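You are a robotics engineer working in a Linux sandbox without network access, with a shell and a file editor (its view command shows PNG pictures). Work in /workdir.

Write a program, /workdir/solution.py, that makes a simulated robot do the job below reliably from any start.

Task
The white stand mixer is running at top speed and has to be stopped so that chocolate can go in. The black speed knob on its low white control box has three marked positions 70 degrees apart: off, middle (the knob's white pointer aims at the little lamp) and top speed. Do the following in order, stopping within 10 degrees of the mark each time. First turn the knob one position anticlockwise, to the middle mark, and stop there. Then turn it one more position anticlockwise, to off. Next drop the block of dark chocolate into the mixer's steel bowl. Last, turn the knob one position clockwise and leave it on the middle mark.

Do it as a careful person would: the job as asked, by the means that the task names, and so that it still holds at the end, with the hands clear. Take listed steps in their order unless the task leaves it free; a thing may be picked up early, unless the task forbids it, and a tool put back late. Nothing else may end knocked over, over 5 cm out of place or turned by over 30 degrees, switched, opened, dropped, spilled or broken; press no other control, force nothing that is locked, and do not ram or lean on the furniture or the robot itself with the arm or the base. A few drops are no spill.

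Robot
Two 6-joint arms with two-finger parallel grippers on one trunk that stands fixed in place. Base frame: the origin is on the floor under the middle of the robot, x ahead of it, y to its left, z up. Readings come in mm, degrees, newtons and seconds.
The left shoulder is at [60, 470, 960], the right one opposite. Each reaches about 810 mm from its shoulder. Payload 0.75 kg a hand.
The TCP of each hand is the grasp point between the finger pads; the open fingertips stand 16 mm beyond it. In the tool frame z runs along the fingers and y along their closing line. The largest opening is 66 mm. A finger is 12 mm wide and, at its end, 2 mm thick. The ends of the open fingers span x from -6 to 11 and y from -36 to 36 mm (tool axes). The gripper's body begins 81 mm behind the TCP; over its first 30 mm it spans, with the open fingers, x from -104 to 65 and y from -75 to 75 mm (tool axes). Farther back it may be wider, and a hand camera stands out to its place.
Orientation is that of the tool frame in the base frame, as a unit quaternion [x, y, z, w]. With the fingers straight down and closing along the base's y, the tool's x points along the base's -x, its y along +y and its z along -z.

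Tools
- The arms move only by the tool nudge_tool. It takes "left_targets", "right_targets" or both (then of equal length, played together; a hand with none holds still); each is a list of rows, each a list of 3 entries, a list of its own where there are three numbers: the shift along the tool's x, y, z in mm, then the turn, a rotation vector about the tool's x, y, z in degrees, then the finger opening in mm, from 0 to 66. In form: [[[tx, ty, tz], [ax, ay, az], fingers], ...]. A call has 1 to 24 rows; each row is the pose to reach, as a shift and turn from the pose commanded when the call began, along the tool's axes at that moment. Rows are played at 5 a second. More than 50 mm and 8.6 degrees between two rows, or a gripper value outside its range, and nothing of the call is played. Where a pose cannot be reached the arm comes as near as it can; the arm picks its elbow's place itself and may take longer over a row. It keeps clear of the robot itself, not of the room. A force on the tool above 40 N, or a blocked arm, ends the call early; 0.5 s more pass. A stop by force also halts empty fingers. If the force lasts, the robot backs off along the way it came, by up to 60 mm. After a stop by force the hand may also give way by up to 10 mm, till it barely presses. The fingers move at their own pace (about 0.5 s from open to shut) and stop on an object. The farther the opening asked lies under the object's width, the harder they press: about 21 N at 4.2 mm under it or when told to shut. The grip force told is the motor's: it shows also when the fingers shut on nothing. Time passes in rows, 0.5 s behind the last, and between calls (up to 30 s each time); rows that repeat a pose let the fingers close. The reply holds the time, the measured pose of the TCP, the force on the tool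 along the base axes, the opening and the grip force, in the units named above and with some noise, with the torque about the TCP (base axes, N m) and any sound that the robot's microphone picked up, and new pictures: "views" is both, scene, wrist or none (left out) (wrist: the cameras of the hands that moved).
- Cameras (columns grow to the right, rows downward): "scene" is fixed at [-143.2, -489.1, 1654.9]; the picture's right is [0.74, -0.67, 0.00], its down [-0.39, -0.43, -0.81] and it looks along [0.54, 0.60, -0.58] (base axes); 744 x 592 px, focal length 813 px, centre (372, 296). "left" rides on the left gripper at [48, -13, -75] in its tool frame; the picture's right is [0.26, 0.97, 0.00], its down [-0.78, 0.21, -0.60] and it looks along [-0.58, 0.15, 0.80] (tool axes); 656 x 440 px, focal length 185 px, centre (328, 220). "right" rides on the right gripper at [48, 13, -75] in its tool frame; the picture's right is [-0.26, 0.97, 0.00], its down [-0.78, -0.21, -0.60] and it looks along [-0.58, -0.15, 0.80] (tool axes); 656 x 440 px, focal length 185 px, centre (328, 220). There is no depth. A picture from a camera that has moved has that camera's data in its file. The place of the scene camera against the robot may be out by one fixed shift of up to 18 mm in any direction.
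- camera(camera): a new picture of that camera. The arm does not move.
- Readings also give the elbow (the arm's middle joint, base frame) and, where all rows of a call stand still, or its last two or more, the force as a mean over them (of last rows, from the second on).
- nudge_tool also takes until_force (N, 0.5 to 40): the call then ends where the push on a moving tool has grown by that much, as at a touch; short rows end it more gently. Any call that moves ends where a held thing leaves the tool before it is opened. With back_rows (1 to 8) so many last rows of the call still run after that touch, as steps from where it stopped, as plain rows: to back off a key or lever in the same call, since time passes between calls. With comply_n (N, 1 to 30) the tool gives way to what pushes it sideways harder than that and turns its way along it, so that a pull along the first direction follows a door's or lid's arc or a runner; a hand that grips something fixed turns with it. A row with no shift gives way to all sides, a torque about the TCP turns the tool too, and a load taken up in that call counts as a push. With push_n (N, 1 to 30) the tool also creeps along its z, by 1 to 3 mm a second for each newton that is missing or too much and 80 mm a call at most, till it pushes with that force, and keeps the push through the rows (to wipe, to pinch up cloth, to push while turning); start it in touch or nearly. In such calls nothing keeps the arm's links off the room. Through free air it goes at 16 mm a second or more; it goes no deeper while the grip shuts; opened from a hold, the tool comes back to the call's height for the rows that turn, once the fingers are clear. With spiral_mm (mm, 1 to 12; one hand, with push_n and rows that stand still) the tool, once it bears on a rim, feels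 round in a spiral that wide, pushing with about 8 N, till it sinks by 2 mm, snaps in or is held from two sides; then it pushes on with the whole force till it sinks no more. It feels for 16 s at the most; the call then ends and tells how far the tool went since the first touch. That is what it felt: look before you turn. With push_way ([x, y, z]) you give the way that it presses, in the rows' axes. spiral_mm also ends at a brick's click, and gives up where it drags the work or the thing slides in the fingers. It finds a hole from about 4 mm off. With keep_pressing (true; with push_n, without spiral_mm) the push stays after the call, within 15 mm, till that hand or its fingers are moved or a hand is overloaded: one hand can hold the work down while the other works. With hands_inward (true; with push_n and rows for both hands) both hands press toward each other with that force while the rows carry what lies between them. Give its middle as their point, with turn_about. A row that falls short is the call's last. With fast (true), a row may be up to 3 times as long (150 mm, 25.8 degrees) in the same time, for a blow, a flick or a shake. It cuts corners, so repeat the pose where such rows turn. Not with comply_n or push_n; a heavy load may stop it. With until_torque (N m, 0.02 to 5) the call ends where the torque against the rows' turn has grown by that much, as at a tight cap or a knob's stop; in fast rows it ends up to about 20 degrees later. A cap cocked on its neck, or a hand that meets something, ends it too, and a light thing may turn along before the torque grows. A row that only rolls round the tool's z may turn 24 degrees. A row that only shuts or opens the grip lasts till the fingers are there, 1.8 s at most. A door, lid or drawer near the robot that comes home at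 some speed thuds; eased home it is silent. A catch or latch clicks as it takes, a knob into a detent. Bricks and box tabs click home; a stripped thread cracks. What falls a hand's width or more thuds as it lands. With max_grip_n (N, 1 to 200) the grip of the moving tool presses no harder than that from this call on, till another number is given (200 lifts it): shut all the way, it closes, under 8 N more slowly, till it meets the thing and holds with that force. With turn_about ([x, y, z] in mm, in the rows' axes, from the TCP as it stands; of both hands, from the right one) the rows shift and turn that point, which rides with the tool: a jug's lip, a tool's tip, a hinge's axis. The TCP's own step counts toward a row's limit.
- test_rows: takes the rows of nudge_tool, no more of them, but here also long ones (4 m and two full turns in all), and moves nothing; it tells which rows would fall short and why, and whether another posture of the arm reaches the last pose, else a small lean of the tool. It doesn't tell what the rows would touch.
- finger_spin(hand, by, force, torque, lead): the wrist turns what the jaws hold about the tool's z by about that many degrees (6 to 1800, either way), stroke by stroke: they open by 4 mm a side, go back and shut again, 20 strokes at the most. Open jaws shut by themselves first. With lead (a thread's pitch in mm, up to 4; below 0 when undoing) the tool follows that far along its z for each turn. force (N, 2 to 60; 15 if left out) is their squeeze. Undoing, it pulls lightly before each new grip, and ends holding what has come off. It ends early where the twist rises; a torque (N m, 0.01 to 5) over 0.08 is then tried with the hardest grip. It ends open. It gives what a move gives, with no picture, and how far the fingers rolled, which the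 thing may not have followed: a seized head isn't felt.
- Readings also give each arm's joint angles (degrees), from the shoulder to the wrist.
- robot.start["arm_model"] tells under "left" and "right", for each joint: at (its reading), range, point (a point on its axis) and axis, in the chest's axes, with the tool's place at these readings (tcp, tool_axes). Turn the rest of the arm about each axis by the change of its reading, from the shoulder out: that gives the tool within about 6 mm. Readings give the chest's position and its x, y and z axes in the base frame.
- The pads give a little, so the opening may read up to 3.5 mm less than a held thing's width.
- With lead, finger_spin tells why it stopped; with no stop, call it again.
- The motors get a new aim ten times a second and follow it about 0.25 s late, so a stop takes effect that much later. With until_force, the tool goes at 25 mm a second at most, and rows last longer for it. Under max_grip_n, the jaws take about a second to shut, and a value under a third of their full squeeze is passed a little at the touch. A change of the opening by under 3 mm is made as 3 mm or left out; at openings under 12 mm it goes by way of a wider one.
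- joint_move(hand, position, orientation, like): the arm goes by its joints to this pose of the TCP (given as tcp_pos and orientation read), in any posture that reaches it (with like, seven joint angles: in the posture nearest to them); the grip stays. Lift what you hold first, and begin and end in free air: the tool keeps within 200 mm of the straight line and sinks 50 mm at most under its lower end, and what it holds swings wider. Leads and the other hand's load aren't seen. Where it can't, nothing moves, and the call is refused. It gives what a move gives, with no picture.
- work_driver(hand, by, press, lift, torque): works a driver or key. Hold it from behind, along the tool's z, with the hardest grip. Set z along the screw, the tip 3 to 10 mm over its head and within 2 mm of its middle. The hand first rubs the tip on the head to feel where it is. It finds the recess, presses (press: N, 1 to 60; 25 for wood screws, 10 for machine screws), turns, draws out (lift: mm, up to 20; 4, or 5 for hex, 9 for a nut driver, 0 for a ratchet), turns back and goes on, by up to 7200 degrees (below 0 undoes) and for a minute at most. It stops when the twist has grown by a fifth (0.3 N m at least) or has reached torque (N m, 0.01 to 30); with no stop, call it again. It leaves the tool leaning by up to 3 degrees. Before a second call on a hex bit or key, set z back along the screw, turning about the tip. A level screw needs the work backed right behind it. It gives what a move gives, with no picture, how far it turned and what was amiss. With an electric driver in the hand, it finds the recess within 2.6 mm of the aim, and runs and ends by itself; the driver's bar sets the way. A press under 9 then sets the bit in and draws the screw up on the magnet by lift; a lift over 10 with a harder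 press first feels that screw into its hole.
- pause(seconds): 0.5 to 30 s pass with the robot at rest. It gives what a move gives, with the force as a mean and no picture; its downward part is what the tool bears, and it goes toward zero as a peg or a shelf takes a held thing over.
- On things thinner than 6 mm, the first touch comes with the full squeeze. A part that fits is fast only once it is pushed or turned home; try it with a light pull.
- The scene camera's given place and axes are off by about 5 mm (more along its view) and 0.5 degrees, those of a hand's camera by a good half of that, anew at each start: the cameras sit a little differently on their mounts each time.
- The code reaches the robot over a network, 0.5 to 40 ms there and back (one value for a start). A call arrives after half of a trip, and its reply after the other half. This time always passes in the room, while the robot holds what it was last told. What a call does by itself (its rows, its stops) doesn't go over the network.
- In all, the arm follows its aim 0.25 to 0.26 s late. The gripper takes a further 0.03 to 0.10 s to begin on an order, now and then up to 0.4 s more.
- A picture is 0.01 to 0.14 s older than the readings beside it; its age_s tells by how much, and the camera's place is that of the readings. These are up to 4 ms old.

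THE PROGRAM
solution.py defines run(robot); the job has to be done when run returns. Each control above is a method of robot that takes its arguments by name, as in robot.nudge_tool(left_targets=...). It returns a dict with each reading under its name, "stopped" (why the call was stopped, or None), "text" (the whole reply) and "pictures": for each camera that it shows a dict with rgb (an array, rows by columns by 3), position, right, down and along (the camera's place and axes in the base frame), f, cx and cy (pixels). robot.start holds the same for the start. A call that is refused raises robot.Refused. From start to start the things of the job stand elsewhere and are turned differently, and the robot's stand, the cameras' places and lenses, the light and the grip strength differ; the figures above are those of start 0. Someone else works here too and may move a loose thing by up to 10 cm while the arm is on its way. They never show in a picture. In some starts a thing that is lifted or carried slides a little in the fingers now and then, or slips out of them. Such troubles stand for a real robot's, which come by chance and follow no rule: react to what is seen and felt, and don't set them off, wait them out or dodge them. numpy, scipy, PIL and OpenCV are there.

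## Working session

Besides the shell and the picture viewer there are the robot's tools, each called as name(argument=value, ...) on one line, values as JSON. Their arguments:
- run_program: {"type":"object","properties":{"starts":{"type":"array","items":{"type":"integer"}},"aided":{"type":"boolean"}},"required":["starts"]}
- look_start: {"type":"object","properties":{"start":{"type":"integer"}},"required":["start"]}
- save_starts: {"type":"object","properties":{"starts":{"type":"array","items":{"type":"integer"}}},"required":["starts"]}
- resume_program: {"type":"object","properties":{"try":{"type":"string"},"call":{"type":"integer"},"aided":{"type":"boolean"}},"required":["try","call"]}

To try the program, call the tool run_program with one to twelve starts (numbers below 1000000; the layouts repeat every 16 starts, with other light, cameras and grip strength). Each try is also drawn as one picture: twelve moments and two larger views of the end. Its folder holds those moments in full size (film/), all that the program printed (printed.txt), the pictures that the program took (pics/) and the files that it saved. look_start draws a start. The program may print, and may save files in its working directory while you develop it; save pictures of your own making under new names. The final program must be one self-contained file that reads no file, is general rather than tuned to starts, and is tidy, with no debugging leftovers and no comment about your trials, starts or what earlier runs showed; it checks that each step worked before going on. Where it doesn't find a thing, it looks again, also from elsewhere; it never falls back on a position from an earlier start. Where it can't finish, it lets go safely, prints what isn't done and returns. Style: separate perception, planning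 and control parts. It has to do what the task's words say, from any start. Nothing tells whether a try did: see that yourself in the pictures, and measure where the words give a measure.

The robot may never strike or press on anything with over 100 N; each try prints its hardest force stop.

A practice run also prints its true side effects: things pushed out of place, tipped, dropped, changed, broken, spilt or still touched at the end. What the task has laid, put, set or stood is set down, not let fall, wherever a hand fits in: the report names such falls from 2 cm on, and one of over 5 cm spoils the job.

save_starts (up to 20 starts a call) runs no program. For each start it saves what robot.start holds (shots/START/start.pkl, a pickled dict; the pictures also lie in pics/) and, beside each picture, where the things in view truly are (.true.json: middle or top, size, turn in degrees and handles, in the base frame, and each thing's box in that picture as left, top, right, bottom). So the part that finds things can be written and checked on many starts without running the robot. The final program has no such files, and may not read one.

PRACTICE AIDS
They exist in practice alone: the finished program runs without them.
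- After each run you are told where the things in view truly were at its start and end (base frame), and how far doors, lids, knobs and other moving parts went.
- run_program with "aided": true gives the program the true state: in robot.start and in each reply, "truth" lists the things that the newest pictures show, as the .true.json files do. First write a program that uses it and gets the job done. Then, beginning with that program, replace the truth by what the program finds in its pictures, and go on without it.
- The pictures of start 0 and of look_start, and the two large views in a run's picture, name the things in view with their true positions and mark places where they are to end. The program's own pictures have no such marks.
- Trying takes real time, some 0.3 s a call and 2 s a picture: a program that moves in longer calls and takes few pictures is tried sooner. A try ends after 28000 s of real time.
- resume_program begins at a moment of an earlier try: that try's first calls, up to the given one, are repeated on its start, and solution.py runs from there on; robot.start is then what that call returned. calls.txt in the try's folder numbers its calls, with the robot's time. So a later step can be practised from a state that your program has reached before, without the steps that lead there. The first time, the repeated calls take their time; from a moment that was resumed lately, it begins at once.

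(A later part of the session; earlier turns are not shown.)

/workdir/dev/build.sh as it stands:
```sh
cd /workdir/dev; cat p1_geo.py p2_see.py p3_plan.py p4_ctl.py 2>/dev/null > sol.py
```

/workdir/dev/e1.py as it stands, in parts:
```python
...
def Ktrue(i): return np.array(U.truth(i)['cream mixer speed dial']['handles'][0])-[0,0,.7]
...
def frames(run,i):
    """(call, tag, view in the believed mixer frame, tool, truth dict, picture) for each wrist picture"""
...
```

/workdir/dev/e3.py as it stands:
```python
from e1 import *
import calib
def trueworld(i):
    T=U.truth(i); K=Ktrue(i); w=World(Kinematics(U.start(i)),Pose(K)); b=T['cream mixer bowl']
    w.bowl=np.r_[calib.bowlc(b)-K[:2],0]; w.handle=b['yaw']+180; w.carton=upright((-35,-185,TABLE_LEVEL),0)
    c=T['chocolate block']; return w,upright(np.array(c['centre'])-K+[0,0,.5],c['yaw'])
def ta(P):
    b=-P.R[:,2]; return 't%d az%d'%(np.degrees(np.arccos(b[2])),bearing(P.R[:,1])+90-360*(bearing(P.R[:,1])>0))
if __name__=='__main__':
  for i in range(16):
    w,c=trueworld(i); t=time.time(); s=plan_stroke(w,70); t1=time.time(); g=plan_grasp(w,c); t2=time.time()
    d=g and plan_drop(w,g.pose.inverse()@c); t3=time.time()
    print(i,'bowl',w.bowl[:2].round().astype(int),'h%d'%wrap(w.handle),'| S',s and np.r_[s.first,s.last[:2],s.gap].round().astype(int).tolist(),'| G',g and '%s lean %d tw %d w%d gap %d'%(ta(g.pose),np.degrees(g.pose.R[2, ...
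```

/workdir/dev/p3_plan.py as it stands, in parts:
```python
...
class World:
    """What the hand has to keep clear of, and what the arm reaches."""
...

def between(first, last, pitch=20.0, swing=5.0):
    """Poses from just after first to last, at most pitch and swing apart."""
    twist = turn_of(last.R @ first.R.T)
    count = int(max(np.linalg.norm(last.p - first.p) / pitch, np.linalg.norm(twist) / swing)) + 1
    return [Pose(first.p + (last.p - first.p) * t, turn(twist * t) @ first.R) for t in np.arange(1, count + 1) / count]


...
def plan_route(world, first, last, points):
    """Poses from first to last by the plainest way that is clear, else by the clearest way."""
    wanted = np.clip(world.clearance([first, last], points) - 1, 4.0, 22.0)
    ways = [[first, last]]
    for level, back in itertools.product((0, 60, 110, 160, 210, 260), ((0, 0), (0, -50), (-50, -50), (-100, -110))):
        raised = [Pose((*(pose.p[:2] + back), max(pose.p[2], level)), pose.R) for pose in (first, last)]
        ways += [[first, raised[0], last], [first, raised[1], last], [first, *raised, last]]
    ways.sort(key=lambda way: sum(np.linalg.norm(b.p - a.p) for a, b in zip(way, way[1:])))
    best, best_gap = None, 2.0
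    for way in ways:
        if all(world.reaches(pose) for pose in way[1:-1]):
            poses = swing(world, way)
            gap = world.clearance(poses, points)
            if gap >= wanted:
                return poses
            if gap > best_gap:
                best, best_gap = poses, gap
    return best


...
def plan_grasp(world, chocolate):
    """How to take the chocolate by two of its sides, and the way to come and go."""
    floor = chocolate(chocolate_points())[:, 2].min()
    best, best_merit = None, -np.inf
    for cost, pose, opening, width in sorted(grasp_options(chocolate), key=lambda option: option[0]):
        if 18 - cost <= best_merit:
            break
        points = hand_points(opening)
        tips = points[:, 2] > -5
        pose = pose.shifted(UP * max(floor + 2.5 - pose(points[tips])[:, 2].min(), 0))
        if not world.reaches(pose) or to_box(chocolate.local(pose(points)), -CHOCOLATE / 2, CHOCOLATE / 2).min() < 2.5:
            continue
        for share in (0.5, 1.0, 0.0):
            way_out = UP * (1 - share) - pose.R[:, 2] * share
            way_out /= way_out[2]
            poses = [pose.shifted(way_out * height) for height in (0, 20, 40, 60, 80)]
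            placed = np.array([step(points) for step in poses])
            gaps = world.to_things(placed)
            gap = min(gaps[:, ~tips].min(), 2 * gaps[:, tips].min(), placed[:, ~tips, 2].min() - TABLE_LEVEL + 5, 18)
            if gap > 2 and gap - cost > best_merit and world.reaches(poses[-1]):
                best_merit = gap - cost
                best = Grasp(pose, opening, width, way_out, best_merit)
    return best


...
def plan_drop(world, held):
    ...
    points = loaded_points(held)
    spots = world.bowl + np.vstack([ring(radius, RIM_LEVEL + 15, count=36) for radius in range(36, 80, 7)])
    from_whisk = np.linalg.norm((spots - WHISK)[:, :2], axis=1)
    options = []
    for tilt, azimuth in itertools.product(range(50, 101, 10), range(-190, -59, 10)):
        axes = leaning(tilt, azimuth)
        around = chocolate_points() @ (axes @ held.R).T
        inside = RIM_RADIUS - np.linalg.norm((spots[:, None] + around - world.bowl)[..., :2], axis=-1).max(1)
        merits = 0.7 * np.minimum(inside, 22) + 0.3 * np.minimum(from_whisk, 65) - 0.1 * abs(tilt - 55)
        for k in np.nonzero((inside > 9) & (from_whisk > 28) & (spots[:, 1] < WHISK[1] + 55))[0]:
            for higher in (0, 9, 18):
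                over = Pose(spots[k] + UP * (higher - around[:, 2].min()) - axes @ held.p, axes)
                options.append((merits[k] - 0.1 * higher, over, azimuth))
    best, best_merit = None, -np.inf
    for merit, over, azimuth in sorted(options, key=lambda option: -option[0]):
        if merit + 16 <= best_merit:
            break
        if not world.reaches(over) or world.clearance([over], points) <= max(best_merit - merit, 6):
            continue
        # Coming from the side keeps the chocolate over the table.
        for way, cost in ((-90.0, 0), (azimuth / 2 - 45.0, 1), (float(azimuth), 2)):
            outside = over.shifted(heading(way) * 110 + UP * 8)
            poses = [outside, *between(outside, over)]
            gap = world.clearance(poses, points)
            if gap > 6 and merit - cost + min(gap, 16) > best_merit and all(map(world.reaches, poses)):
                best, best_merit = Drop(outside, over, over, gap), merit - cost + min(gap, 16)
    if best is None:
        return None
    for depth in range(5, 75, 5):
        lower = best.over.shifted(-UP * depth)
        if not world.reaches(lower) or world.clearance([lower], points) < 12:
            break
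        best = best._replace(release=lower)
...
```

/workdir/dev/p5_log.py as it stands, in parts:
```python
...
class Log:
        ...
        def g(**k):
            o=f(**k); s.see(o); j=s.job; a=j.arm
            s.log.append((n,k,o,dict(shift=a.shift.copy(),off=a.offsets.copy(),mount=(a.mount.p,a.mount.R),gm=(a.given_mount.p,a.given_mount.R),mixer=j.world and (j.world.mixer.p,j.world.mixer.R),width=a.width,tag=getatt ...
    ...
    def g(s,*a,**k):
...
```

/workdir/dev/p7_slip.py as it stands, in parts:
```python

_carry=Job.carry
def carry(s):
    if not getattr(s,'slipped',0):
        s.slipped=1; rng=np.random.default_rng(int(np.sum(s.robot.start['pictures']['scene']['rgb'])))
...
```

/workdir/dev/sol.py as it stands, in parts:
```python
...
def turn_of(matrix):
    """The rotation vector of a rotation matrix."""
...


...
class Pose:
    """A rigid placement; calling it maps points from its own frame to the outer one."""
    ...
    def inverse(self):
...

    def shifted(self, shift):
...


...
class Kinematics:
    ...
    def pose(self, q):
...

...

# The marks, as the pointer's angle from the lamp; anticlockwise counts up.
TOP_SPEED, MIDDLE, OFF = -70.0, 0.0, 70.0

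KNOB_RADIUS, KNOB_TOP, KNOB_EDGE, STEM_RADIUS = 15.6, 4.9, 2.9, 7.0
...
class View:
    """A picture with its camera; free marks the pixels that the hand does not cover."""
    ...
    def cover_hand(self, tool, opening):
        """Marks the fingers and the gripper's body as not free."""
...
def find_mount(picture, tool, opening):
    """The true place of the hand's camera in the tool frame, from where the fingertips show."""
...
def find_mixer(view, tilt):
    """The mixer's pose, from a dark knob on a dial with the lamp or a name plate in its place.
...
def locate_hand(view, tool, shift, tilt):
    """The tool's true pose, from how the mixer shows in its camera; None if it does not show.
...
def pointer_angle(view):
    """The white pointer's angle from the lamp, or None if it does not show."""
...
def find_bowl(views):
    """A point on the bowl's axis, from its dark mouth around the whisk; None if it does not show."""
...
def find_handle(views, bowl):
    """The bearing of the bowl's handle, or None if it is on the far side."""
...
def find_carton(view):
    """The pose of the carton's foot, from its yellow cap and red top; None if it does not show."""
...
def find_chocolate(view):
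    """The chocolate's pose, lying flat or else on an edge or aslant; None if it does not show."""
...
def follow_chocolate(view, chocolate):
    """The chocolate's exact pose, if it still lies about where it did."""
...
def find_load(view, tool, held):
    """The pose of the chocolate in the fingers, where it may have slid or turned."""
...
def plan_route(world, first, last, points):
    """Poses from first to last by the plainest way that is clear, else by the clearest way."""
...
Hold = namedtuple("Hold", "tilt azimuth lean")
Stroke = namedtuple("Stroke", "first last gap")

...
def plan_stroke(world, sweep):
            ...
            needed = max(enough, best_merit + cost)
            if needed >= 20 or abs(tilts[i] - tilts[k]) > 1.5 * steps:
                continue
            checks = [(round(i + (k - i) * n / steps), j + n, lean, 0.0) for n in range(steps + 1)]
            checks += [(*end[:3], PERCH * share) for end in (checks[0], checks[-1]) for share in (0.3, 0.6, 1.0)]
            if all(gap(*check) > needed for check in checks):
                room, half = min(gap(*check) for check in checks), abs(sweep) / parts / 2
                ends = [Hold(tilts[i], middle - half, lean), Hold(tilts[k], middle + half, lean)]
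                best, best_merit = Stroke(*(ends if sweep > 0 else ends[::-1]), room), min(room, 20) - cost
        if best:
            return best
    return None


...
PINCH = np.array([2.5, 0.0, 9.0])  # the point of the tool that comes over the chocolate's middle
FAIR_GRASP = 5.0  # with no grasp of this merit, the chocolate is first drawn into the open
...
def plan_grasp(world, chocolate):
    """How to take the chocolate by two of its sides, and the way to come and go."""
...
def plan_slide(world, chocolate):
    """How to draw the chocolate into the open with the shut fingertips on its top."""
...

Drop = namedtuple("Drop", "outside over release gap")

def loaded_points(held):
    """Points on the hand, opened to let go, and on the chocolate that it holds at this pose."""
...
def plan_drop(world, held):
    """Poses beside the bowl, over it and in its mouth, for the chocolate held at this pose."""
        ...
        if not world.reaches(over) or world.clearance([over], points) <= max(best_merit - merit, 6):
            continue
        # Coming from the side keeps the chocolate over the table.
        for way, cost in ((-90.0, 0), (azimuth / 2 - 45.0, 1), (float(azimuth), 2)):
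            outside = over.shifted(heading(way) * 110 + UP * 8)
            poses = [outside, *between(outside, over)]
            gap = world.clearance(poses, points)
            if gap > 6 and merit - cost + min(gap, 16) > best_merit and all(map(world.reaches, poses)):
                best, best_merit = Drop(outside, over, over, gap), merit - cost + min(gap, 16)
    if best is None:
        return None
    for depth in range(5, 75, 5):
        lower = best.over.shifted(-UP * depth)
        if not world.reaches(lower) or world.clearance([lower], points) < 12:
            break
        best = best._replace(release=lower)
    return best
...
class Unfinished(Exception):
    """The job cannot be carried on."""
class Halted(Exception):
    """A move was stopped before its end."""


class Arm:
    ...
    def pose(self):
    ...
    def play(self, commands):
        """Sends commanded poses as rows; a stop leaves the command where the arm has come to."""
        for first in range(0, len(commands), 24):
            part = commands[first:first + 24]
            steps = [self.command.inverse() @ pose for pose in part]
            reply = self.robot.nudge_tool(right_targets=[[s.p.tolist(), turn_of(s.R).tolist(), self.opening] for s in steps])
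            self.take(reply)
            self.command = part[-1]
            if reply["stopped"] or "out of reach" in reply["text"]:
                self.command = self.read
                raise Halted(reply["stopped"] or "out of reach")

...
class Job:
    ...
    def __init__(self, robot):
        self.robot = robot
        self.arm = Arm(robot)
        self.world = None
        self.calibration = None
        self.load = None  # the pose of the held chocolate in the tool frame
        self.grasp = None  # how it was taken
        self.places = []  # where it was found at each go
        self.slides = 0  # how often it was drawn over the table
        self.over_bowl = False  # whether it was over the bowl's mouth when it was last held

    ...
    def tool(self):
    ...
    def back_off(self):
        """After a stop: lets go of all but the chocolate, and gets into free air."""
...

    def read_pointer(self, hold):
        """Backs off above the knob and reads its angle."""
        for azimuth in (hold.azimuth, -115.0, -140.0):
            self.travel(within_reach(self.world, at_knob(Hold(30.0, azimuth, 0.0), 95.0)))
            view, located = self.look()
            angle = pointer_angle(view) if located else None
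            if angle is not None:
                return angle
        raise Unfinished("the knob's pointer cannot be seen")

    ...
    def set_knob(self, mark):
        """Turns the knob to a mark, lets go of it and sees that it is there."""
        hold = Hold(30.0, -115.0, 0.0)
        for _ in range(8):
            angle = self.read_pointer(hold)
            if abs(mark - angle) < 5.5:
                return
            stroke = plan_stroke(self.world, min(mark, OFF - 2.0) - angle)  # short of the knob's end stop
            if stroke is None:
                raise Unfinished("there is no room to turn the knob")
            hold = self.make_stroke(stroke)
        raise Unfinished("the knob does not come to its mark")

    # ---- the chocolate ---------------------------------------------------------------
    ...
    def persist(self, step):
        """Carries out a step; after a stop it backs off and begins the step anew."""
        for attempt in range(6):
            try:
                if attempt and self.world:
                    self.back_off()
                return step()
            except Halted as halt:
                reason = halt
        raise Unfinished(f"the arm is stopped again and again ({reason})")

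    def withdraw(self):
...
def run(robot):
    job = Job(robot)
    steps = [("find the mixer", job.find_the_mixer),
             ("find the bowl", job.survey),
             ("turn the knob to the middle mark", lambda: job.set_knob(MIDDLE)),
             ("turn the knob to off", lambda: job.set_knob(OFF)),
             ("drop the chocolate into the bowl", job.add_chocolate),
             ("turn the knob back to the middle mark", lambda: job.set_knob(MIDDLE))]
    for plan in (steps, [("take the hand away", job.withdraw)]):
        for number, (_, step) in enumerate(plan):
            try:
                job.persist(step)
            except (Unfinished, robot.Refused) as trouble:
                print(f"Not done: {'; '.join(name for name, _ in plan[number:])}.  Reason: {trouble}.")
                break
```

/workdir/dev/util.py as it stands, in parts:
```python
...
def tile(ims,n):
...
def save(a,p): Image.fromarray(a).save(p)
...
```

run_program(starts=[0,1,2,3,6,8,10,11,12,14], aided=true)

```text
start 0: the program ran to its end; ended at 99 s after 65 calls; force stops 0; side effects: none; picture: runs/014_start0/film.png
truly, at the start (base frame, mm): cream mixer speed dial middle [520.0, -75.0, 928.0], turned to 140.0 degrees (shut 0.0, open 140.0); chocolate block middle [409.0, -128.0, 868.0], turned -89.0 degrees; cream mixer bowl middle [504.0, 93.0, 958.0], turned -106.0 degrees; lid middle [485.0, -260.0, 991.0], turned -90.0 degrees; single cream carton middle [485.0, -260.0, 926.0], turned -90.0 degrees
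truly, at the end (base frame, mm): cream mixer speed dial middle [520.0, -75.0, 928.0], turned to 140.0 degrees (shut 0.0, open 140.0); chocolate block middle [500.0, 36.0, 902.0], turned -175.0 degrees; cream mixer bowl middle [503.0, 92.0, 958.0], turned -106.0 degrees; lid middle [485.0, -260.0, 991.0], turned -90.0 degrees; single cream carton middle [485.0, -260.0, 926.0], turned -90.0 degrees; cream mixer head middle [601.0, 80.0, 1169.0], turned to -0.0 degrees (shut 0.0, open 58.0); cream mixer whisk middle [515.0, 80.0, 962.0], turned to 149811.3 degrees (shut 0.0, open 360.0); cream dish middle [725.0, -240.0, 891.0], turned -90.0 degrees
truly, parts that move: cream mixer speed dial turns from 0 (shut) to 140 (open) degrees: 140 at the start, 140 to 140 on the way, 140 at the end; cream mixer head turns from 0 (shut) to 58 (open) degrees: -0 at the start, -0 to -0 on the way, -0 at the end; cream mixer whisk turns from 0 (shut) to 360 (open) degrees: 21196.1 at the start, 21196.1 to 149811 on the way, 149811 at the end
at [-111  -52  -63] tilt0 err [0 1 1] pick fall [-88 -45  34] HALT at [-87 -43 -63] tilt0 err [0 0 1] pick

start 1: the program ran to its end; ended at 152 s after 97 calls; force stops 0; side effects: chocolate block was dropped, not set down; picture: runs/014_start1/film.png
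truly, at the start (base frame, mm): cream mixer speed dial middle [470.0, -125.0, 928.0], turned to 140.0 degrees (shut 0.0, open 140.0); chocolate block middle [394.0, -206.0, 868.0], turned 25.0 degrees; cream mixer bowl middle [466.0, 36.0, 958.0], turned -111.0 degrees; lid middle [435.0, -310.0, 991.0], turned -90.0 degrees; single cream carton middle [435.0, -310.0, 926.0], turned -90.0 degrees; cream mixer head middle [551.0, 30.0, 1169.0], turned to -0.0 degrees (shut 0.0, open 58.0); cream mixer whisk middle [465.0, 30.0, 962.0], turned to 10314.2 degrees (shut 0.0, open 360.0)
truly, at the end (base frame, mm): cream mixer speed dial middle [470.0, -125.0, 928.0], turned to 140.0 degrees (shut 0.0, open 140.0); cream mixer bowl middle [466.0, 36.0, 958.0], turned -111.0 degrees; lid middle [435.0, -310.0, 991.0], turned -90.0 degrees; single cream carton middle [435.0, -310.0, 926.0], turned -90.0 degrees; cream mixer head middle [551.0, 30.0, 1169.0], turned to -0.0 degrees (shut 0.0, open 58.0); cream mixer whisk middle [465.0, 30.0, 962.0], turned to 225192.2 degrees (shut 0.0, open 360.0); cream dish middle [675.0, -290.0, 891.0], turned -90.0 degrees
truly, parts that move: cream mixer speed dial turns from 0 (shut) to 140 (open) degrees: 140 at the start, 140 to 140 on the way, 140 at the end; cream mixer head turns from 0 (shut) to 58 (open) degrees: -0 at the start, -0 to -0 on the way, -0 at the end; cream mixer whisk turns from 0 (shut) to 360 (open) degrees: 10314.2 at the start, 10314.2 to 225192 on the way, 225192 at the end
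at [-76 -80 -63] tilt0 err [0 1 1] HALT at [-98 -81 -63] tilt0 err [0 0 1] HALT at [-99 -86 -63] tilt0 err [1 0 1] pick fall [-82 -18  81] HALT at [-146    8  -63] tilt0 err [1 1 1] pick HALT UNFINISHED the chocolate was not found

start 2: the program ran to its end; ended at 150 s after 87 calls; force stops 0; side effects: none; picture: runs/014_start2/film.png
truly, at the start (base frame, mm): cream mixer speed dial middle [470.0, -125.0, 928.0], turned to 140.0 degrees (shut 0.0, open 140.0); chocolate block middle [358.0, -197.0, 868.0], turned -84.0 degrees; cream mixer bowl middle [482.0, 27.0, 958.0], turned 130.0 degrees; single cream carton middle [435.0, -310.0, 926.0], turned -90.0 degrees
truly, at the end (base frame, mm): cream mixer speed dial middle [470.0, -125.0, 928.0], turned to 140.0 degrees (shut 0.0, open 140.0); cream mixer bowl middle [483.0, 27.0, 958.0], turned 131.0 degrees; single cream carton middle [435.0, -310.0, 926.0], turned -90.0 degrees; cream mixer head middle [551.0, 30.0, 1169.0], turned to -0.0 degrees (shut 0.0, open 58.0); cream mixer whisk middle [465.0, 30.0, 962.0], turned to 221951.3 degrees (shut 0.0, open 360.0); cream dish middle [675.0, -290.0, 891.0], turned -90.0 degrees
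truly, parts that move: cream mixer speed dial turns from 0 (shut) to 140 (open) degrees: 140 at the start, 140 to 140 on the way, 140 at the end; cream mixer head turns from 0 (shut) to 58 (open) degrees: -0 at the start, -0 to -0 on the way, -0 at the end; cream mixer whisk turns from 0 (shut) to 360 (open) degrees: 20559.3 at the start, 20559.3 to 221951 on the way, 221951 at the end
at [-112  -72  -63] tilt0 err [0 0 1] nopick at [-123 -121  -63] tilt0 err [0 0 1] pick fall [ -51 -108   98] HALT at [111 -78 -49] tilt89 err [1 0 1] pick

start 3: the program ran to its end; ended at 122 s after 81 calls; force stops 0; side effects: none; picture: runs/014_start3/film.png
truly, at the start (base frame, mm): cream mixer speed dial middle [520.0, -75.0, 928.0], turned to 140.0 degrees (shut 0.0, open 140.0); chocolate block middle [415.0, -152.0, 868.0], turned 170.0 degrees; cream mixer bowl middle [485.0, 95.0, 958.0], turned -73.0 degrees; lid middle [485.0, -260.0, 991.0], turned -90.0 degrees; single cream carton middle [485.0, -260.0, 926.0], turned -90.0 degrees
truly, at the end (base frame, mm): cream mixer speed dial middle [520.0, -75.0, 928.0], turned to 140.0 degrees (shut 0.0, open 140.0); chocolate block middle [466.0, 47.0, 924.0], turned -95.0 degrees; cream mixer bowl middle [485.0, 95.0, 958.0], turned -73.0 degrees; lid middle [485.0, -260.0, 991.0], turned -90.0 degrees; single cream carton middle [485.0, -260.0, 926.0], turned -90.0 degrees; cream mixer head middle [601.0, 80.0, 1169.0], turned to -0.0 degrees (shut 0.0, open 58.0); cream mixer whisk middle [515.0, 80.0, 962.0], turned to 183122.2 degrees (shut 0.0, open 360.0); cream dish middle [725.0, -240.0, 891.0], turned -90.0 degrees
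truly, parts that move: cream mixer speed dial turns from 0 (shut) to 140 (open) degrees: 140 at the start, 140 to 140 on the way, 140 at the end; cream mixer head turns from 0 (shut) to 58 (open) degrees: -0 at the start, -0 to -0 on the way, -0 at the end; cream mixer whisk turns from 0 (shut) to 360 (open) degrees: 20983.8 at the start, 20983.8 to 183122 on the way, 183122 at the end
at [-105  -76  -63] tilt0 err [-1  1  1] pick fall [-96 -70  55] HALT at [-83 -61 -34] tilt82 err [-1  0 16] nopick at [-82 -60 -49] tilt89 err [0 1 1] pick

start 6: the program ran to its end; ended at 99 s after 62 calls; force stops 0; side effects: none; picture: runs/014_start6/film.png
truly, at the start (base frame, mm): cream mixer speed dial middle [520.0, -125.0, 928.0], turned to 140.0 degrees (shut 0.0, open 140.0); chocolate block middle [388.0, -230.0, 868.0], turned -63.0 degrees; cream mixer bowl middle [524.0, 35.0, 958.0], turned -37.0 degrees; lid middle [485.0, -310.0, 991.0], turned -90.0 degrees; single cream carton middle [485.0, -310.0, 926.0], turned -90.0 degrees; cream mixer head middle [601.0, 30.0, 1169.0], turned to -0.0 degrees (shut 0.0, open 58.0); cream mixer whisk middle [515.0, 30.0, 962.0], turned to 10271.8 degrees (shut 0.0, open 360.0)
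truly, at the end (base frame, mm): cream mixer speed dial middle [520.0, -125.0, 928.0], turned to 140.0 degrees (shut 0.0, open 140.0); cream mixer bowl middle [524.0, 35.0, 958.0], turned -37.0 degrees; lid middle [485.0, -310.0, 991.0], turned -90.0 degrees; single cream carton middle [485.0, -310.0, 926.0], turned -90.0 degrees; cream mixer head middle [601.0, 30.0, 1169.0], turned to -0.0 degrees (shut 0.0, open 58.0); cream mixer whisk middle [515.0, 30.0, 962.0], turned to 149754.9 degrees (shut 0.0, open 360.0); cream dish middle [725.0, -290.0, 891.0], turned -90.0 degrees
truly, parts that move: cream mixer speed dial turns from 0 (shut) to 140 (open) degrees: 140 at the start, 140 to 140 on the way, 140 at the end; cream mixer head turns from 0 (shut) to 58 (open) degrees: -0 at the start, -0 to -0 on the way, -0 at the end; cream mixer whisk turns from 0 (shut) to 360 (open) degrees: 10271.8 at the start, 10271.8 to 149755 on the way, 149755 at the end
at [-132 -104  -63] tilt0 err [0 0 1] pick fall [-95 -67  68] HALT at [-110  -72  -63] tilt0 err [0 0 1] pick

start 8: the program ran to its end; ended at 105 s after 64 calls; force stops 0; side effects: none; picture: runs/014_start8/film.png
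truly, at the start (base frame, mm): cream mixer speed dial middle [520.0, -75.0, 928.0], turned to 140.0 degrees (shut 0.0, open 140.0); chocolate block middle [396.0, -107.0, 868.0], turned -60.0 degrees; cream mixer bowl middle [485.0, 62.0, 958.0], turned 79.0 degrees; lid middle [485.0, -260.0, 991.0], turned -90.0 degrees; single cream carton middle [485.0, -260.0, 926.0], turned -90.0 degrees
truly, at the end (base frame, mm): cream mixer speed dial middle [520.0, -75.0, 928.0], turned to 140.0 degrees (shut 0.0, open 140.0); chocolate block middle [454.0, 94.0, 902.0], turned 80.0 degrees; cream mixer bowl middle [484.0, 61.0, 958.0], turned 79.0 degrees; single cream carton middle [485.0, -260.0, 926.0], turned -90.0 degrees; cream mixer head middle [601.0, 80.0, 1169.0], turned to -0.0 degrees (shut 0.0, open 58.0); cream mixer whisk middle [515.0, 80.0, 962.0], turned to 157863.1 degrees (shut 0.0, open 360.0); cream dish middle [725.0, -240.0, 891.0], turned -90.0 degrees
truly, parts that move: cream mixer speed dial turns from 0 (shut) to 140 (open) degrees: 140 at the start, 140 to 140 on the way, 140 at the end; cream mixer head turns from 0 (shut) to 58 (open) degrees: -0 at the start, -0 to -0 on the way, -0 at the end; cream mixer whisk turns from 0 (shut) to 360 (open) degrees: 20884.8 at the start, 20884.8 to 157863 on the way, 157863 at the end
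at [-124  -31  -63] tilt0 err [0 1 1] pick fall [-113  -64   35] HALT at [-108  -49  -63] tilt0 err [  9  18 -98] pick

start 10: the program ran to its end; ended at 62 s after 40 calls; force stops 0; side effects: none; picture: runs/014_start10/film.png
truly, at the start (base frame, mm): cream mixer speed dial middle [470.0, -25.0, 928.0], turned to 140.0 degrees (shut 0.0, open 140.0); chocolate block middle [345.0, -83.0, 868.0], turned -69.0 degrees; cream mixer bowl middle [454.0, 115.0, 958.0], turned -14.0 degrees; lid middle [435.0, -210.0, 991.0], turned -90.0 degrees; single cream carton middle [435.0, -210.0, 926.0], turned -90.0 degrees; cream mixer head middle [551.0, 130.0, 1169.0], turned to -0.0 degrees (shut 0.0, open 58.0); cream mixer whisk middle [465.0, 130.0, 962.0], turned to 9889.7 degrees (shut 0.0, open 360.0)
truly, at the end (base frame, mm): cream mixer speed dial middle [470.0, -25.0, 928.0], turned to 140.0 degrees (shut 0.0, open 140.0); cream mixer bowl middle [454.0, 113.0, 958.0], turned -14.0 degrees; lid middle [435.0, -210.0, 991.0], turned -90.0 degrees; single cream carton middle [435.0, -210.0, 926.0], turned -90.0 degrees; cream mixer head middle [551.0, 130.0, 1169.0], turned to -0.0 degrees (shut 0.0, open 58.0); cream mixer whisk middle [465.0, 130.0, 962.0], turned to 98005.9 degrees (shut 0.0, open 360.0); cream dish middle [675.0, -190.0, 891.0], turned -90.0 degrees
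truly, parts that move: cream mixer speed dial turns from 0 (shut) to 140 (open) degrees: 140 at the start, 140 to 140 on the way, 140 at the end; cream mixer head turns from 0 (shut) to 58 (open) degrees: -0 at the start, -0 to -0 on the way, -0 at the end; cream mixer whisk turns from 0 (shut) to 360 (open) degrees: 9889.7 at the start, 9889.7 to 98005.9 on the way, 98005.9 at the end
at [-125  -57  -63] tilt0 err [0 0 1] pick fall [  6  48 141] HALT

start 11: the program ran to its end; ended at 74 s after 44 calls; force stops 0; side effects: none; picture: runs/014_start11/film.png
truly, at the start (base frame, mm): cream mixer speed dial middle [470.0, -25.0, 928.0], turned to 140.0 degrees (shut 0.0, open 140.0); chocolate block middle [354.0, -51.0, 868.0], turned 40.0 degrees; cream mixer bowl middle [485.0, 134.0, 958.0], turned 87.0 degrees; lid middle [435.0, -210.0, 991.0], turned -90.0 degrees; single cream carton middle [435.0, -210.0, 926.0], turned -90.0 degrees; cream mixer head middle [551.0, 130.0, 1169.0], turned to -0.0 degrees (shut 0.0, open 58.0); cream mixer whisk middle [465.0, 130.0, 962.0], turned to 9889.7 degrees (shut 0.0, open 360.0)
truly, at the end (base frame, mm): cream mixer speed dial middle [470.0, -25.0, 928.0], turned to 140.0 degrees (shut 0.0, open 140.0); cream mixer bowl middle [485.0, 134.0, 958.0], turned 87.0 degrees; lid middle [435.0, -210.0, 991.0], turned -90.0 degrees; single cream carton middle [435.0, -210.0, 926.0], turned -90.0 degrees; cream mixer head middle [551.0, 130.0, 1169.0], turned to -0.0 degrees (shut 0.0, open 58.0); cream mixer whisk middle [465.0, 130.0, 962.0], turned to 113897.1 degrees (shut 0.0, open 360.0); cream dish middle [675.0, -190.0, 891.0], turned -90.0 degrees
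truly, parts that move: cream mixer speed dial turns from 0 (shut) to 140 (open) degrees: 140 at the start, 140 to 140 on the way, 140 at the end; cream mixer head turns from 0 (shut) to 58 (open) degrees: -0 at the start, -0 to -0 on the way, -0 at the end; cream mixer whisk turns from 0 (shut) to 360 (open) degrees: 9889.7 at the start, 9889.7 to 113897 on the way, 113897 at the end
at [-117  -25  -63] tilt0 err [-1  0  1] pick fall [ 53 112 143] HALT

start 12: the program ran to its end; ended at 61 s after 39 calls; force stops 0; side effects: chocolate block was dropped, not set down; picture: runs/014_start12/film.png
truly, at the start (base frame, mm): cream mixer speed dial middle [570.0, -125.0, 928.0], turned to 140.0 degrees (shut 0.0, open 140.0); chocolate block middle [463.0, -178.0, 868.0], turned 95.0 degrees; cream mixer bowl middle [566.0, 20.0, 958.0], turned 55.0 degrees; lid middle [535.0, -310.0, 991.0], turned -90.0 degrees; single cream carton middle [535.0, -310.0, 926.0], turned -90.0 degrees
truly, at the end (base frame, mm): cream mixer speed dial middle [570.0, -125.0, 928.0], turned to 140.0 degrees (shut 0.0, open 140.0); cream mixer bowl middle [566.0, 20.0, 958.0], turned 55.0 degrees; lid middle [535.0, -310.0, 991.0], turned -90.0 degrees; single cream carton middle [535.0, -310.0, 926.0], turned -90.0 degrees; cream mixer whisk middle [565.0, 30.0, 962.0], turned to 96647.5 degrees (shut 0.0, open 360.0); cream mixer head middle [651.0, 30.0, 1169.0], turned to -0.0 degrees (shut 0.0, open 58.0); cream dish middle [775.0, -290.0, 891.0], turned -90.0 degrees
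truly, parts that move: cream mixer speed dial turns from 0 (shut) to 140 (open) degrees: 140 at the start, 140 to 140 on the way, 140 at the end; cream mixer head turns from 0 (shut) to 58 (open) degrees: -0 at the start, -0 to -0 on the way, -0 at the end; cream mixer whisk turns from 0 (shut) to 360 (open) degrees: 21139.5 at the start, 21139.5 to 96647.5 on the way, 96647.5 at the end
at [-107  -52  -63] tilt0 err [0 0 1] pick fall [-70   2 110] HALT UNFINISHED the chocolate was not found

start 14: the program ran to its end; ended at 68 s after 41 calls; force stops 0; side effects: chocolate block on the floor; picture: runs/014_start14/film.png
truly, at the start (base frame, mm): cream mixer speed dial middle [520.0, -75.0, 928.0], turned to 140.0 degrees (shut 0.0, open 140.0); chocolate block middle [406.0, -203.0, 868.0], turned -9.0 degrees; cream mixer bowl middle [529.0, 100.0, 958.0], turned 89.0 degrees; lid middle [485.0, -260.0, 991.0], turned -90.0 degrees; single cream carton middle [485.0, -260.0, 926.0], turned -90.0 degrees
truly, at the end (base frame, mm): cream mixer speed dial middle [520.0, -75.0, 928.0], turned to 140.0 degrees (shut 0.0, open 140.0); cream mixer bowl middle [529.0, 100.0, 958.0], turned 89.0 degrees; lid middle [485.0, -260.0, 991.0], turned -90.0 degrees; single cream carton middle [485.0, -260.0, 926.0], turned -90.0 degrees; cream mixer head middle [601.0, 80.0, 1169.0], turned to -0.0 degrees (shut 0.0, open 58.0); cream mixer whisk middle [515.0, 80.0, 962.0], turned to 105930.3 degrees (shut 0.0, open 360.0); cream dish middle [725.0, -240.0, 891.0], turned -90.0 degrees
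truly, parts that move: cream mixer speed dial turns from 0 (shut) to 140 (open) degrees: 140 at the start, 140 to 140 on the way, 140 at the end; cream mixer head turns from 0 (shut) to 58 (open) degrees: -0 at the start, -0 to -0 on the way, -0 at the end; cream mixer whisk turns from 0 (shut) to 360 (open) degrees: 21266.8 at the start, 21266.8 to 105930 on the way, 105930 at the end
at [-114 -127  -63] tilt0 err [-1  1  1] pick fall [-126  133  129] HALT UNFINISHED the chocolate was not found
```

```bash
cd /workdir/dev; python3 - <<'E'
from e3 import *
L=U.log(14,1); n_=0; K=Ktrue(1)
for n,k,o,s in L:
    if n not in('note','start'): n_+=1
    if n=='nudge_tool' and (o['stopped'] or (s['tag'] in('pick','carry') and k['right_targets'][0][2]==0)):
        snd=[l for l in o['text'].split('\n') if 'sound' in l or 'heard' in l]
        print(n_,s['tag'],len(k['right_targets']),'t',o['time'],(np.array(o['right_tcp_pos'])-K).round(),ta(tool(o)),'w',o['right_grip_width'],o['right_grip_force'],(o['stopped'] or '')[:60],snd)
ims=[]
for i in (1,12):
    F=[f for f in frames(14,i) if f['tag'] in('scan_table','find_the_bowl')][-6:]
    ims+=[cv2.resize(f['pic']['rgb'],None,fx=.66,fy=.66,interpolation=cv2.INTER_AREA) for f in F]
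    print([ (np.array(f['T']['chocolate block']['centre'])-Ktrue(i)).round().tolist() for f in F])
U.save(U.tile(ims,3),'tmp.png')
E
```

```text
19 pick 2 t 28.4 [-73. -93. -53.] t32 az-169 w 43.2 31.9  []
20 pick 9 t 30.7 [-95. -95.  10.] t32 az-169 w 0.0 23.1 stopped in row 7 (right hand): the held thing left the tool; []
37 pick 2 t 56.9 [-94. -90. -51.] t22 az-158 w 43.2 31.9  []
38 pick 8 t 59.0 [-109.  -95.    7.] t22 az-157 w 0.0 23.2 stopped in row 6 (right hand): the held thing left the tool; []
55 pick 2 t 85.0 [-96. -94. -52.] t22 az-167 w 42.2 31.7  []
56 pick 8 t 87.2 [-116.  -97.   29.] t21 az-166 w 42.2 32.1  []
77 pick 2 t 120.0 [-158.    4.  -51.] t9 az-195 w 44.8 31.6  []
78 pick 8 t 122.1 [-169.   10.   26.] t9 az-194 w 44.8 31.6  []
80 carry 24 t 125.2 [-170.  -27.   94.] t8 az-194 w 0.0 25.0 stopped in row 4 (right hand): the held thing left the tool; ['heard: thud']
[[-317.0, 261.0, -877.0], [-317.0, 261.0, -877.0], [-317.0, 261.0, -877.0], [-317.0, 261.0, -877.0], [-317.0, 261.0, -877.0], [-317.0, 261.0, -877.0]]
[[-409.0, 42.0, -863.0], [-409.0, 42.0, -863.0], [-409.0, 42.0, -863.0], [-409.0, 42.0, -863.0], [-409.0, 42.0, -863.0], [-409.0, 42.0, -863.0]]
```

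View /workdir/dev/tmp.png

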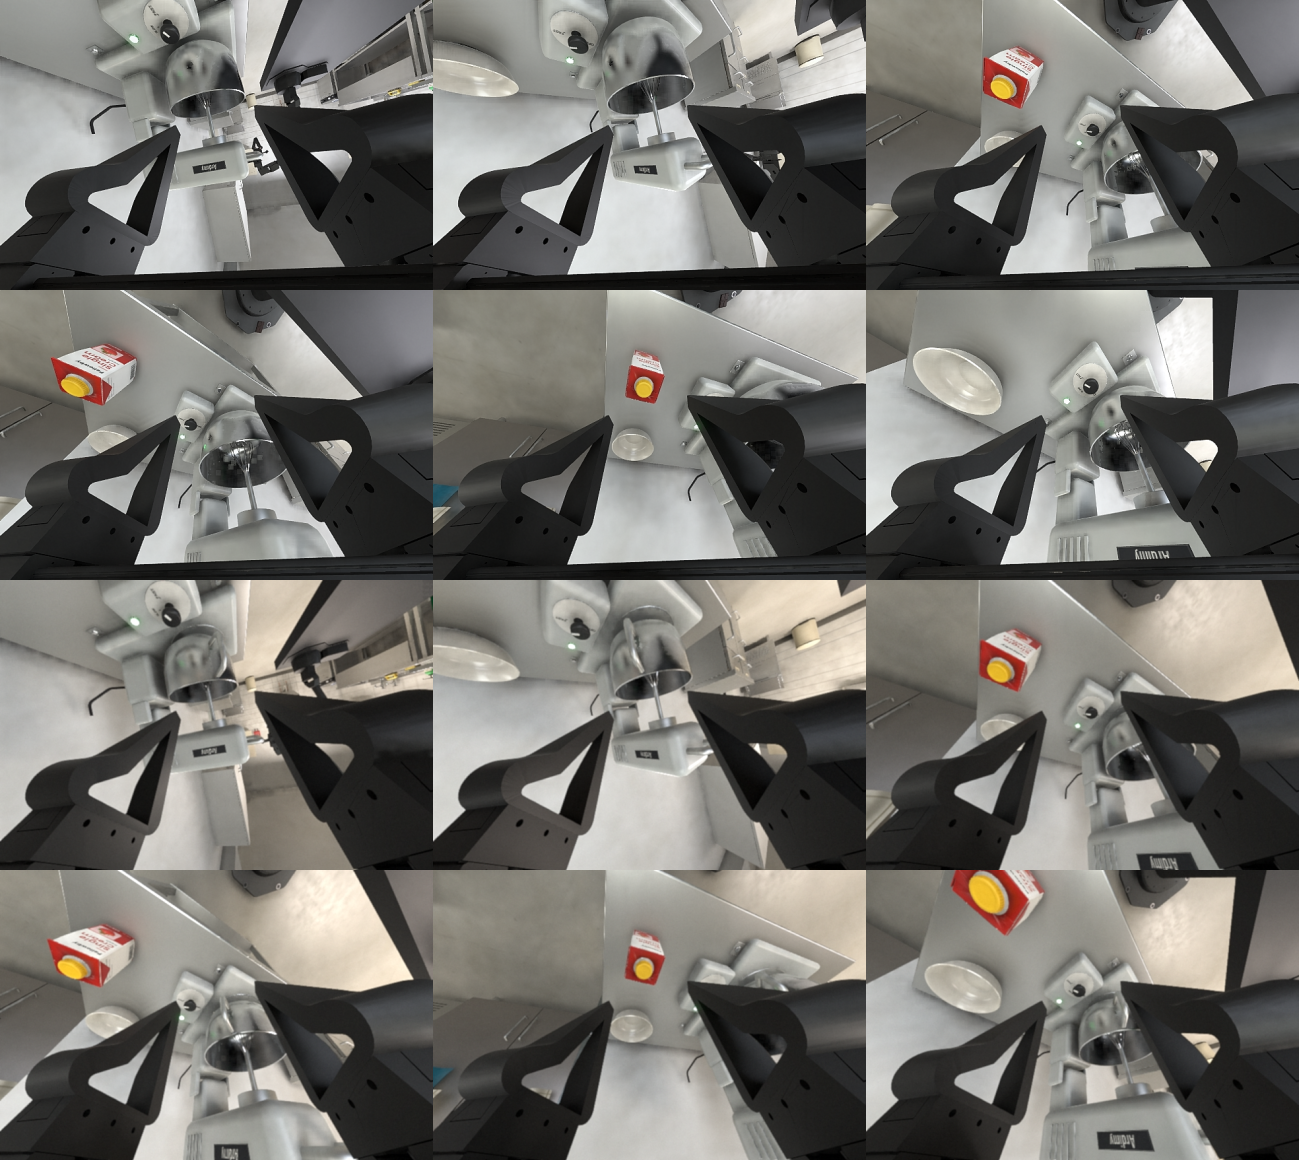

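```bash
cd /workdir/dev; cat > e31.py <<'E'
from e3 import *
import glob,re
def slips():
  tot=0
  for d in sorted(glob.glob('../runs/0*')):
    run,i=map(int,re.findall(r'\d+',d.split('/')[-1]))
    if run<7: continue
    L=U.log(run,i); out=[]; t0=None
    for n,k,o,s in L:
        if n!='nudge_tool': continue
        if s['tag']=='pick' and len(k['right_targets'])==2 and k['right_targets'][0][2]==0 and 10<o['right_grip_width']<62: t0=o['time']; z0=o['right_tcp_pos'][2]; out.append('lift')
        if o['stopped'] and 'left the tool' in o['stopped']: out.append('SLIP %.1fs %dmm'%(o['time']-t0,o['right_tcp_pos'][2]-z0))
    tot+=1
    if any('SLIP' in x for x in out): print(run,i,out)
  print(tot,'tries')
def path(i):
    w,c=trueworld(i); g=plan_grasp(w,c)
    if g.merit<FAIR_GRASP: c=c.shifted(plan_slide(w,c).shift); g=plan_grasp(w,c)
    held=g.pose.inverse()@c; d=plan_drop(w,held); above=g.pose.shifted(80*g.way_out)
    r=plan_route(w,above,d.outside,loaded_points(held)); P=np.array([p(held.p) for p in [g.pose,above]+r+[d.over]])
    return '%2d start %s minx %d n%d out %s over %s gap %d %s'%(i,P[0,:2].round().astype(int),P[:,0].min(),len(r),P[-2].round().astype(int),P[-1].round().astype(int),d.gap,ta(d.over))
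if __name__=='__main__':
    slips()
    for i in range(16): print(path(i))
E
python3 e31.py
```

```text
7 5 ['lift', 'lift', 'SLIP 2.7s 71mm', 'lift']
11 19 ['lift', 'SLIP 1.9s 50mm', 'lift']
14 1 ['lift', 'SLIP 2.3s 62mm', 'lift', 'SLIP 2.1s 57mm', 'lift', 'lift', 'SLIP 5.2s 145mm']
45 tries
 0 start [-111  -53] minx -111 n13 out [-61   4 154] over [-61 114 146] gap 17 t59 az-140
 1 start [-76 -81] minx -98 n18 out [-34  -8 147] over [-34 102 139] gap 18 t59 az-120
 2 start [-112  -72] minx -150 n34 out [-150  110  156] over [-66 181 148] gap 19 t100 az-189
 3 start [-105  -77] minx -113 n11 out [-78  29 147] over [-78 139 139] gap 16 t70 az-170
 4 start [-110  -70] minx -179 n38 out [-130   67  147] over [-67 157 139] gap 13 t100 az-160
 5 start [-108  -73] minx -129 n24 out [  6 -16 148] over [  6  94 140] gap 15 t90 az-90
 6 start [-132 -105] minx -132 n14 out [ 60  15 147] over [ 60 125 139] gap 15 t70 az-100
 7 start [-98 -92] minx -97 n14 out [-55  -1 148] over [-55 109 140] gap 15 t59 az-140
 8 start [-124  -32] minx -130 n33 out [-81  50 150] over [-81 160 142] gap 18 t70 az-170
 9 start [ -82 -107] minx -90 n26 out [ 23 -10 149] over [ 23 100 141] gap 14 t59 az-80
10 start [-125  -58] minx -125 n10 out [  6 -19 145] over [  6  91 137] gap 15 t59 az-90
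11 start [-116  -26] minx -135 n26 out [ 48  34 148] over [ 48 144 140] gap 6 t80 az-100
12 start [-107  -53] minx -110 n21 out [ 20  -9 157] over [ 20 101 149] gap 12 t100 az-90
13 start [-107  -77] minx -108 n17 out [ 65  17 148] over [ 65 127 140] gap 16 t70 az-100
14 start [-114 -128] minx -138 n14 out [-110  118  147] over [-47 208 139] gap 10 t90 az-160
15 start [-104  -86] minx -103 n10 out [-44 -13 147] over [-44  97 139] gap 16 t59 az-130
```

```bash
cd /workdir/dev; python3 - <<'E'
s=open('p3_plan.py').read()
def rep(a,b):
    global s
    assert s.count(a)==1,a
    s=s.replace(a,b)
rep('''def between(first''','''def overhang(point):
    """How far a point lies out toward the table's edge, beyond where a falling thing is safe."""
    return max(World.BODY[0][0][0] + 25 - point[0], 0.0)


def between(first''')
rep('''    ways.sort(key=lambda way: sum(np.linalg.norm(b.p - a.p) for a, b in zip(way, way[1:])))
''','''    ways.sort(key=lambda way: sum(np.linalg.norm(b.p - a.p) + 3 * overhang(b.p) for a, b in zip(way, way[1:])))
''')
rep("for share in (0.5, 1.0, 0.0):","for share in (0.0, 0.5, 1.0):")
rep('''            poses = [outside, *between(outside, over)]
''','''            poses = [outside, *between(outside, over)]
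            cost += 0.2 * overhang(outside(held.p))
''')
rep('''        merits = 0.7 * np.minimum(inside, 22) + 0.3 * np.minimum(from_whisk, 65) - 0.1 * abs(tilt - 55)
''','''        merits = 0.7 * np.minimum(inside, 22) + 0.3 * np.minimum(from_whisk, 65) - 0.1 * abs(tilt - 55)
''')
open('p3_plan.py','w').write(s)
E
sh build.sh; sed -i 's/^    slips()$//' e31.py; python3 e31.py
```

```text
 0 start [-111  -53] minx -111 n13 out [-61   4 154] over [-61 114 146] gap 17 t59 az-140
 1 start [-76 -81] minx -76 n17 out [-34  -8 147] over [-34 102 139] gap 18 t59 az-120
 2 start [-112  -72] minx -111 n38 out [-67  60 156] over [-67 170 148] gap 15 t100 az-180
 3 start [-105  -77] minx -105 n11 out [-78  29 147] over [-78 139 139] gap 16 t70 az-170
 4 start [-110  -70] minx -110 n41 out [-60  50 148] over [-60 160 140] gap 10 t90 az-160
 5 start [-108  -73] minx -123 n24 out [  6 -16 148] over [  6  94 140] gap 15 t90 az-90
 6 start [-132 -105] minx -132 n15 out [ 60  15 147] over [ 60 125 139] gap 15 t70 az-100
 7 start [-98 -92] minx -97 n14 out [-55  -1 148] over [-55 109 140] gap 15 t59 az-140
 8 start [-124  -32] minx -124 n30 out [-81  50 150] over [-81 160 142] gap 18 t70 az-170
 9 start [ -82 -107] minx -131 n25 out [ 23 -10 149] over [ 23 100 141] gap 14 t59 az-80
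10 start [-125  -58] minx -125 n11 out [  6 -19 145] over [  6  91 137] gap 15 t59 az-90
11 start [-116  -26] minx -130 n25 out [ 48  34 148] over [ 48 144 140] gap 6 t80 az-100
12 start [-107  -53] minx -119 n21 out [ 20  -9 157] over [ 20 101 149] gap 12 t100 az-90
13 start [-107  -77] minx -108 n17 out [ 65  17 148] over [ 65 127 140] gap 16 t70 az-100
14 start [-114 -128] minx -113 n18 out [-110  118  147] over [-47 208 139] gap 10 t90 az-160
15 start [-104  -86] minx -103 n10 out [-44 -13 147] over [-44  97 139] gap 16 t59 az-130
```

```bash
cd /workdir/dev; python3 - <<'E'
s=open('p4_ctl.py').read()
def rep(a,b):
    global s
    assert s.count(a)==1,a
    s=s.replace(a,b)
rep('''            reply = self.robot.nudge_tool(right_targets=[[s.p.tolist(), turn_of(s.R).tolist(), self.opening] for s in steps])
''','''            rows = [[step.p.tolist(), turn_of(step.R).tolist(), self.opening] for step in steps]
            try:
                reply = self.robot.nudge_tool(right_targets=rows)
            except self.robot.Refused as refusal:
                raise Halted(refusal) from refusal
''')
rep('''    """A move was stopped before its end."""''','''    """A move was refused, or stopped before its end."""''')
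rep('''        for attempt in range(6):
            try:
                if attempt and self.world:
                    self.back_off()
                return step()
            except Halted as halt:
                reason = halt
        raise Unfinished(f"the arm is stopped again and again ({reason})")
''','''        for _ in range(8):
            try:
                if self.halt and self.world:
                    self.back_off()
                self.halt = None
                return step()
            except Halted as halt:
                self.halt = halt
        raise Unfinished(f"the arm is stopped again and again ({self.halt})")
''')
rep('''        self.calibration = None
''','''        self.calibration = None
        self.halt = None  # a stop that the hand has not yet backed off from
''')
rep("except (Unfinished, robot.Refused) as trouble:","except Unfinished as trouble:")
open('p4_ctl.py','w').write(s)
s=open('p3_plan.py').read()
rep('Stroke = namedtuple("Stroke", "first last gap")','Stroke = namedtuple("Stroke", "first last")')
rep("Stroke(*(ends if sweep > 0 else ends[::-1]), room), min","Stroke(*(ends if sweep > 0 else ends[::-1])), min")
rep('"outside over release gap"','"outside over release"')
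rep("Drop(outside, over, over, gap)","Drop(outside, over, over)")
open('p3_plan.py','w').write(s)
s=open('p1_geo.py').read()
rep('''# The marks, as the pointer's angle from the lamp; anticlockwise counts up.
TOP_SPEED, MIDDLE, OFF = -70.0, 0.0, 70.0
''','''# The marks to stop at, as the pointer's angle from the lamp; anticlockwise counts up.
MIDDLE, OFF = 0.0, 70.0
''')
open('p1_geo.py','w').write(s)
E
sh build.sh; python3 -m pyflakes sol.py 2>&1 | head; awk 'length>120{print FILENAME": "FNR": "length}' p1_geo.py p2_see.py p3_plan.py p4_ctl.py; python3 - <<'E'
import re,ast
src=open('/workdir/dev/sol.py').read(); t=ast.parse(src)
names=[n.id for a in ast.walk(t) if isinstance(a,ast.Assign) for x in a.targets for n in ast.walk(x) if isinstance(n,ast.Name) and n.id.isupper()]+[f.name for f in ast.walk(t) if isinstance(f,(ast.FunctionDef,ast.ClassDef))]
print([n for n in set(names) if len(re.findall(r'\b'+n+r'\b',src))<2])
E
cat > e32.py <<'E'
from e3 import *
import warnings; warnings.simplefilter('error')
F=frames(13,48); rng=np.random.default_rng(0); w,c=trueworld(0)
for kind in ('black','white','noise','grey'):
  for tag in ('find_the_bowl','scan_table','read_pointer','pick','carry'):
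    f=[f for f in F if f['tag']==tag][0]; sh=f['pic']['rgb'].shape
    pic=dict(f['pic'],rgb={'black':np.zeros(sh,np.uint8),'white':np.full(sh,255,np.uint8),'grey':np.full(sh,128,np.uint8),'noise':rng.integers(0,255,sh).astype(np.uint8)}[kind])
    v=View(pic); v.pose=f['v'].pose; v.cover_hand(f['tool'],f['w']); out=[]
    tests={'find_the_bowl':[lambda:find_bowl([v,v]),lambda:find_handle([v,v],w.bowl),lambda:find_mixer(v,3),lambda:find_mount(pic,f['rd'],66)],'scan_table':[lambda:find_carton(v),lambda:find_chocolate(v)],'read_pointer':[lambda:locate_hand(v,f['tool'],2.5,1),lambda:pointer_angle(v)],'pick':[lambda:follow_chocolate(v,c)],'carry':[lambda:find_load(v,f['tool'],Pose(PINCH))]}[tag]
    for k,t in enumerate(tests):
        try: r=t(); r is None or print(kind,tag,k,'gives',r)
        except Exception as e: print(kind,tag,k,repr(e)[:120])
E
python3 e32.py
```

```text
python3.13: No module named pyflakes
p2_see.py: 75: 123
p2_see.py: 354: 123
p2_see.py: 357: 123
p2_see.py: 391: 133
p2_see.py: 451: 122
p3_plan.py: 213: 122
['__call__', 'run', '__matmul__']
black scan_table 0 RuntimeWarning('Mean of empty slice.')
black scan_table 1 RuntimeWarning('Mean of empty slice.')
noise find_the_bowl 1 gives -97.0
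noise find_the_bowl 3 gives <sol.Pose object at 0x7f8fd3d03170>Exception ignored in: <_io.FileIO name='/workdir/runs/013_start48/log.pkl' mode='rb' closefd=True>
Traceback (most recent call last):
  File "/workdir/dev/util.py", line 29, in log
    def log(run,i): return pickle.load(open(f'/workdir/runs/{run:03d}_start{i}/log.pkl','rb'))
ResourceWarning: unclosed file <_io.BufferedReader name='/workdir/runs/013_start48/log.pkl'>
Exception ignored in: <_io.FileIO name='/workdir/shots/0/pics/000_scene.true.json' mode='rb' closefd=True>
Traceback (most recent call last):
  File "/workdir/dev/util.py", line 4, in truth
    def truth(i,cam='scene'): return {t['name']:t for t in json.load(open(f'/workdir/shots/{i}/pics/000_{cam}.true.json'))['things']}
ResourceWarning: unclosed file <_io.TextIOWrapper name='/workdir/shots/0/pics/000_scene.true.json' mode='r' encoding='UTF-8'>
Exception ignored in: <_io.FileIO name='/workdir/shots/0/pics/000_scene.true.json' mode='rb' closefd=True>
Traceback (most recent call last):
  File "/workdir/dev/util.py", line 4, in truth
    def truth(i,cam='scene'): return {t['name']:t for t in json.load(open(f'/workdir/shots/{i}/pics/000_{cam}.true.json'))['things']}
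ResourceWarning: unclosed file <_io.TextIOWrapper name='/workdir/shots/0/pics/000_scene.true.json' mode='r' encoding='UTF-8'>
Exception ignored in: <_io.FileIO name='/workdir/shots/0/start.pkl' mode='rb' closefd=True>
Traceback (most recent call last):
  File "/workdir/dev/util.py", line 3, in start
    def start(i): return pickle.load(open(f'/workdir/shots/{i}/start.pkl','rb'))
ResourceWarning: unclosed file <_io.BufferedReader name='/workdir/shots/0/start.pkl'>
```

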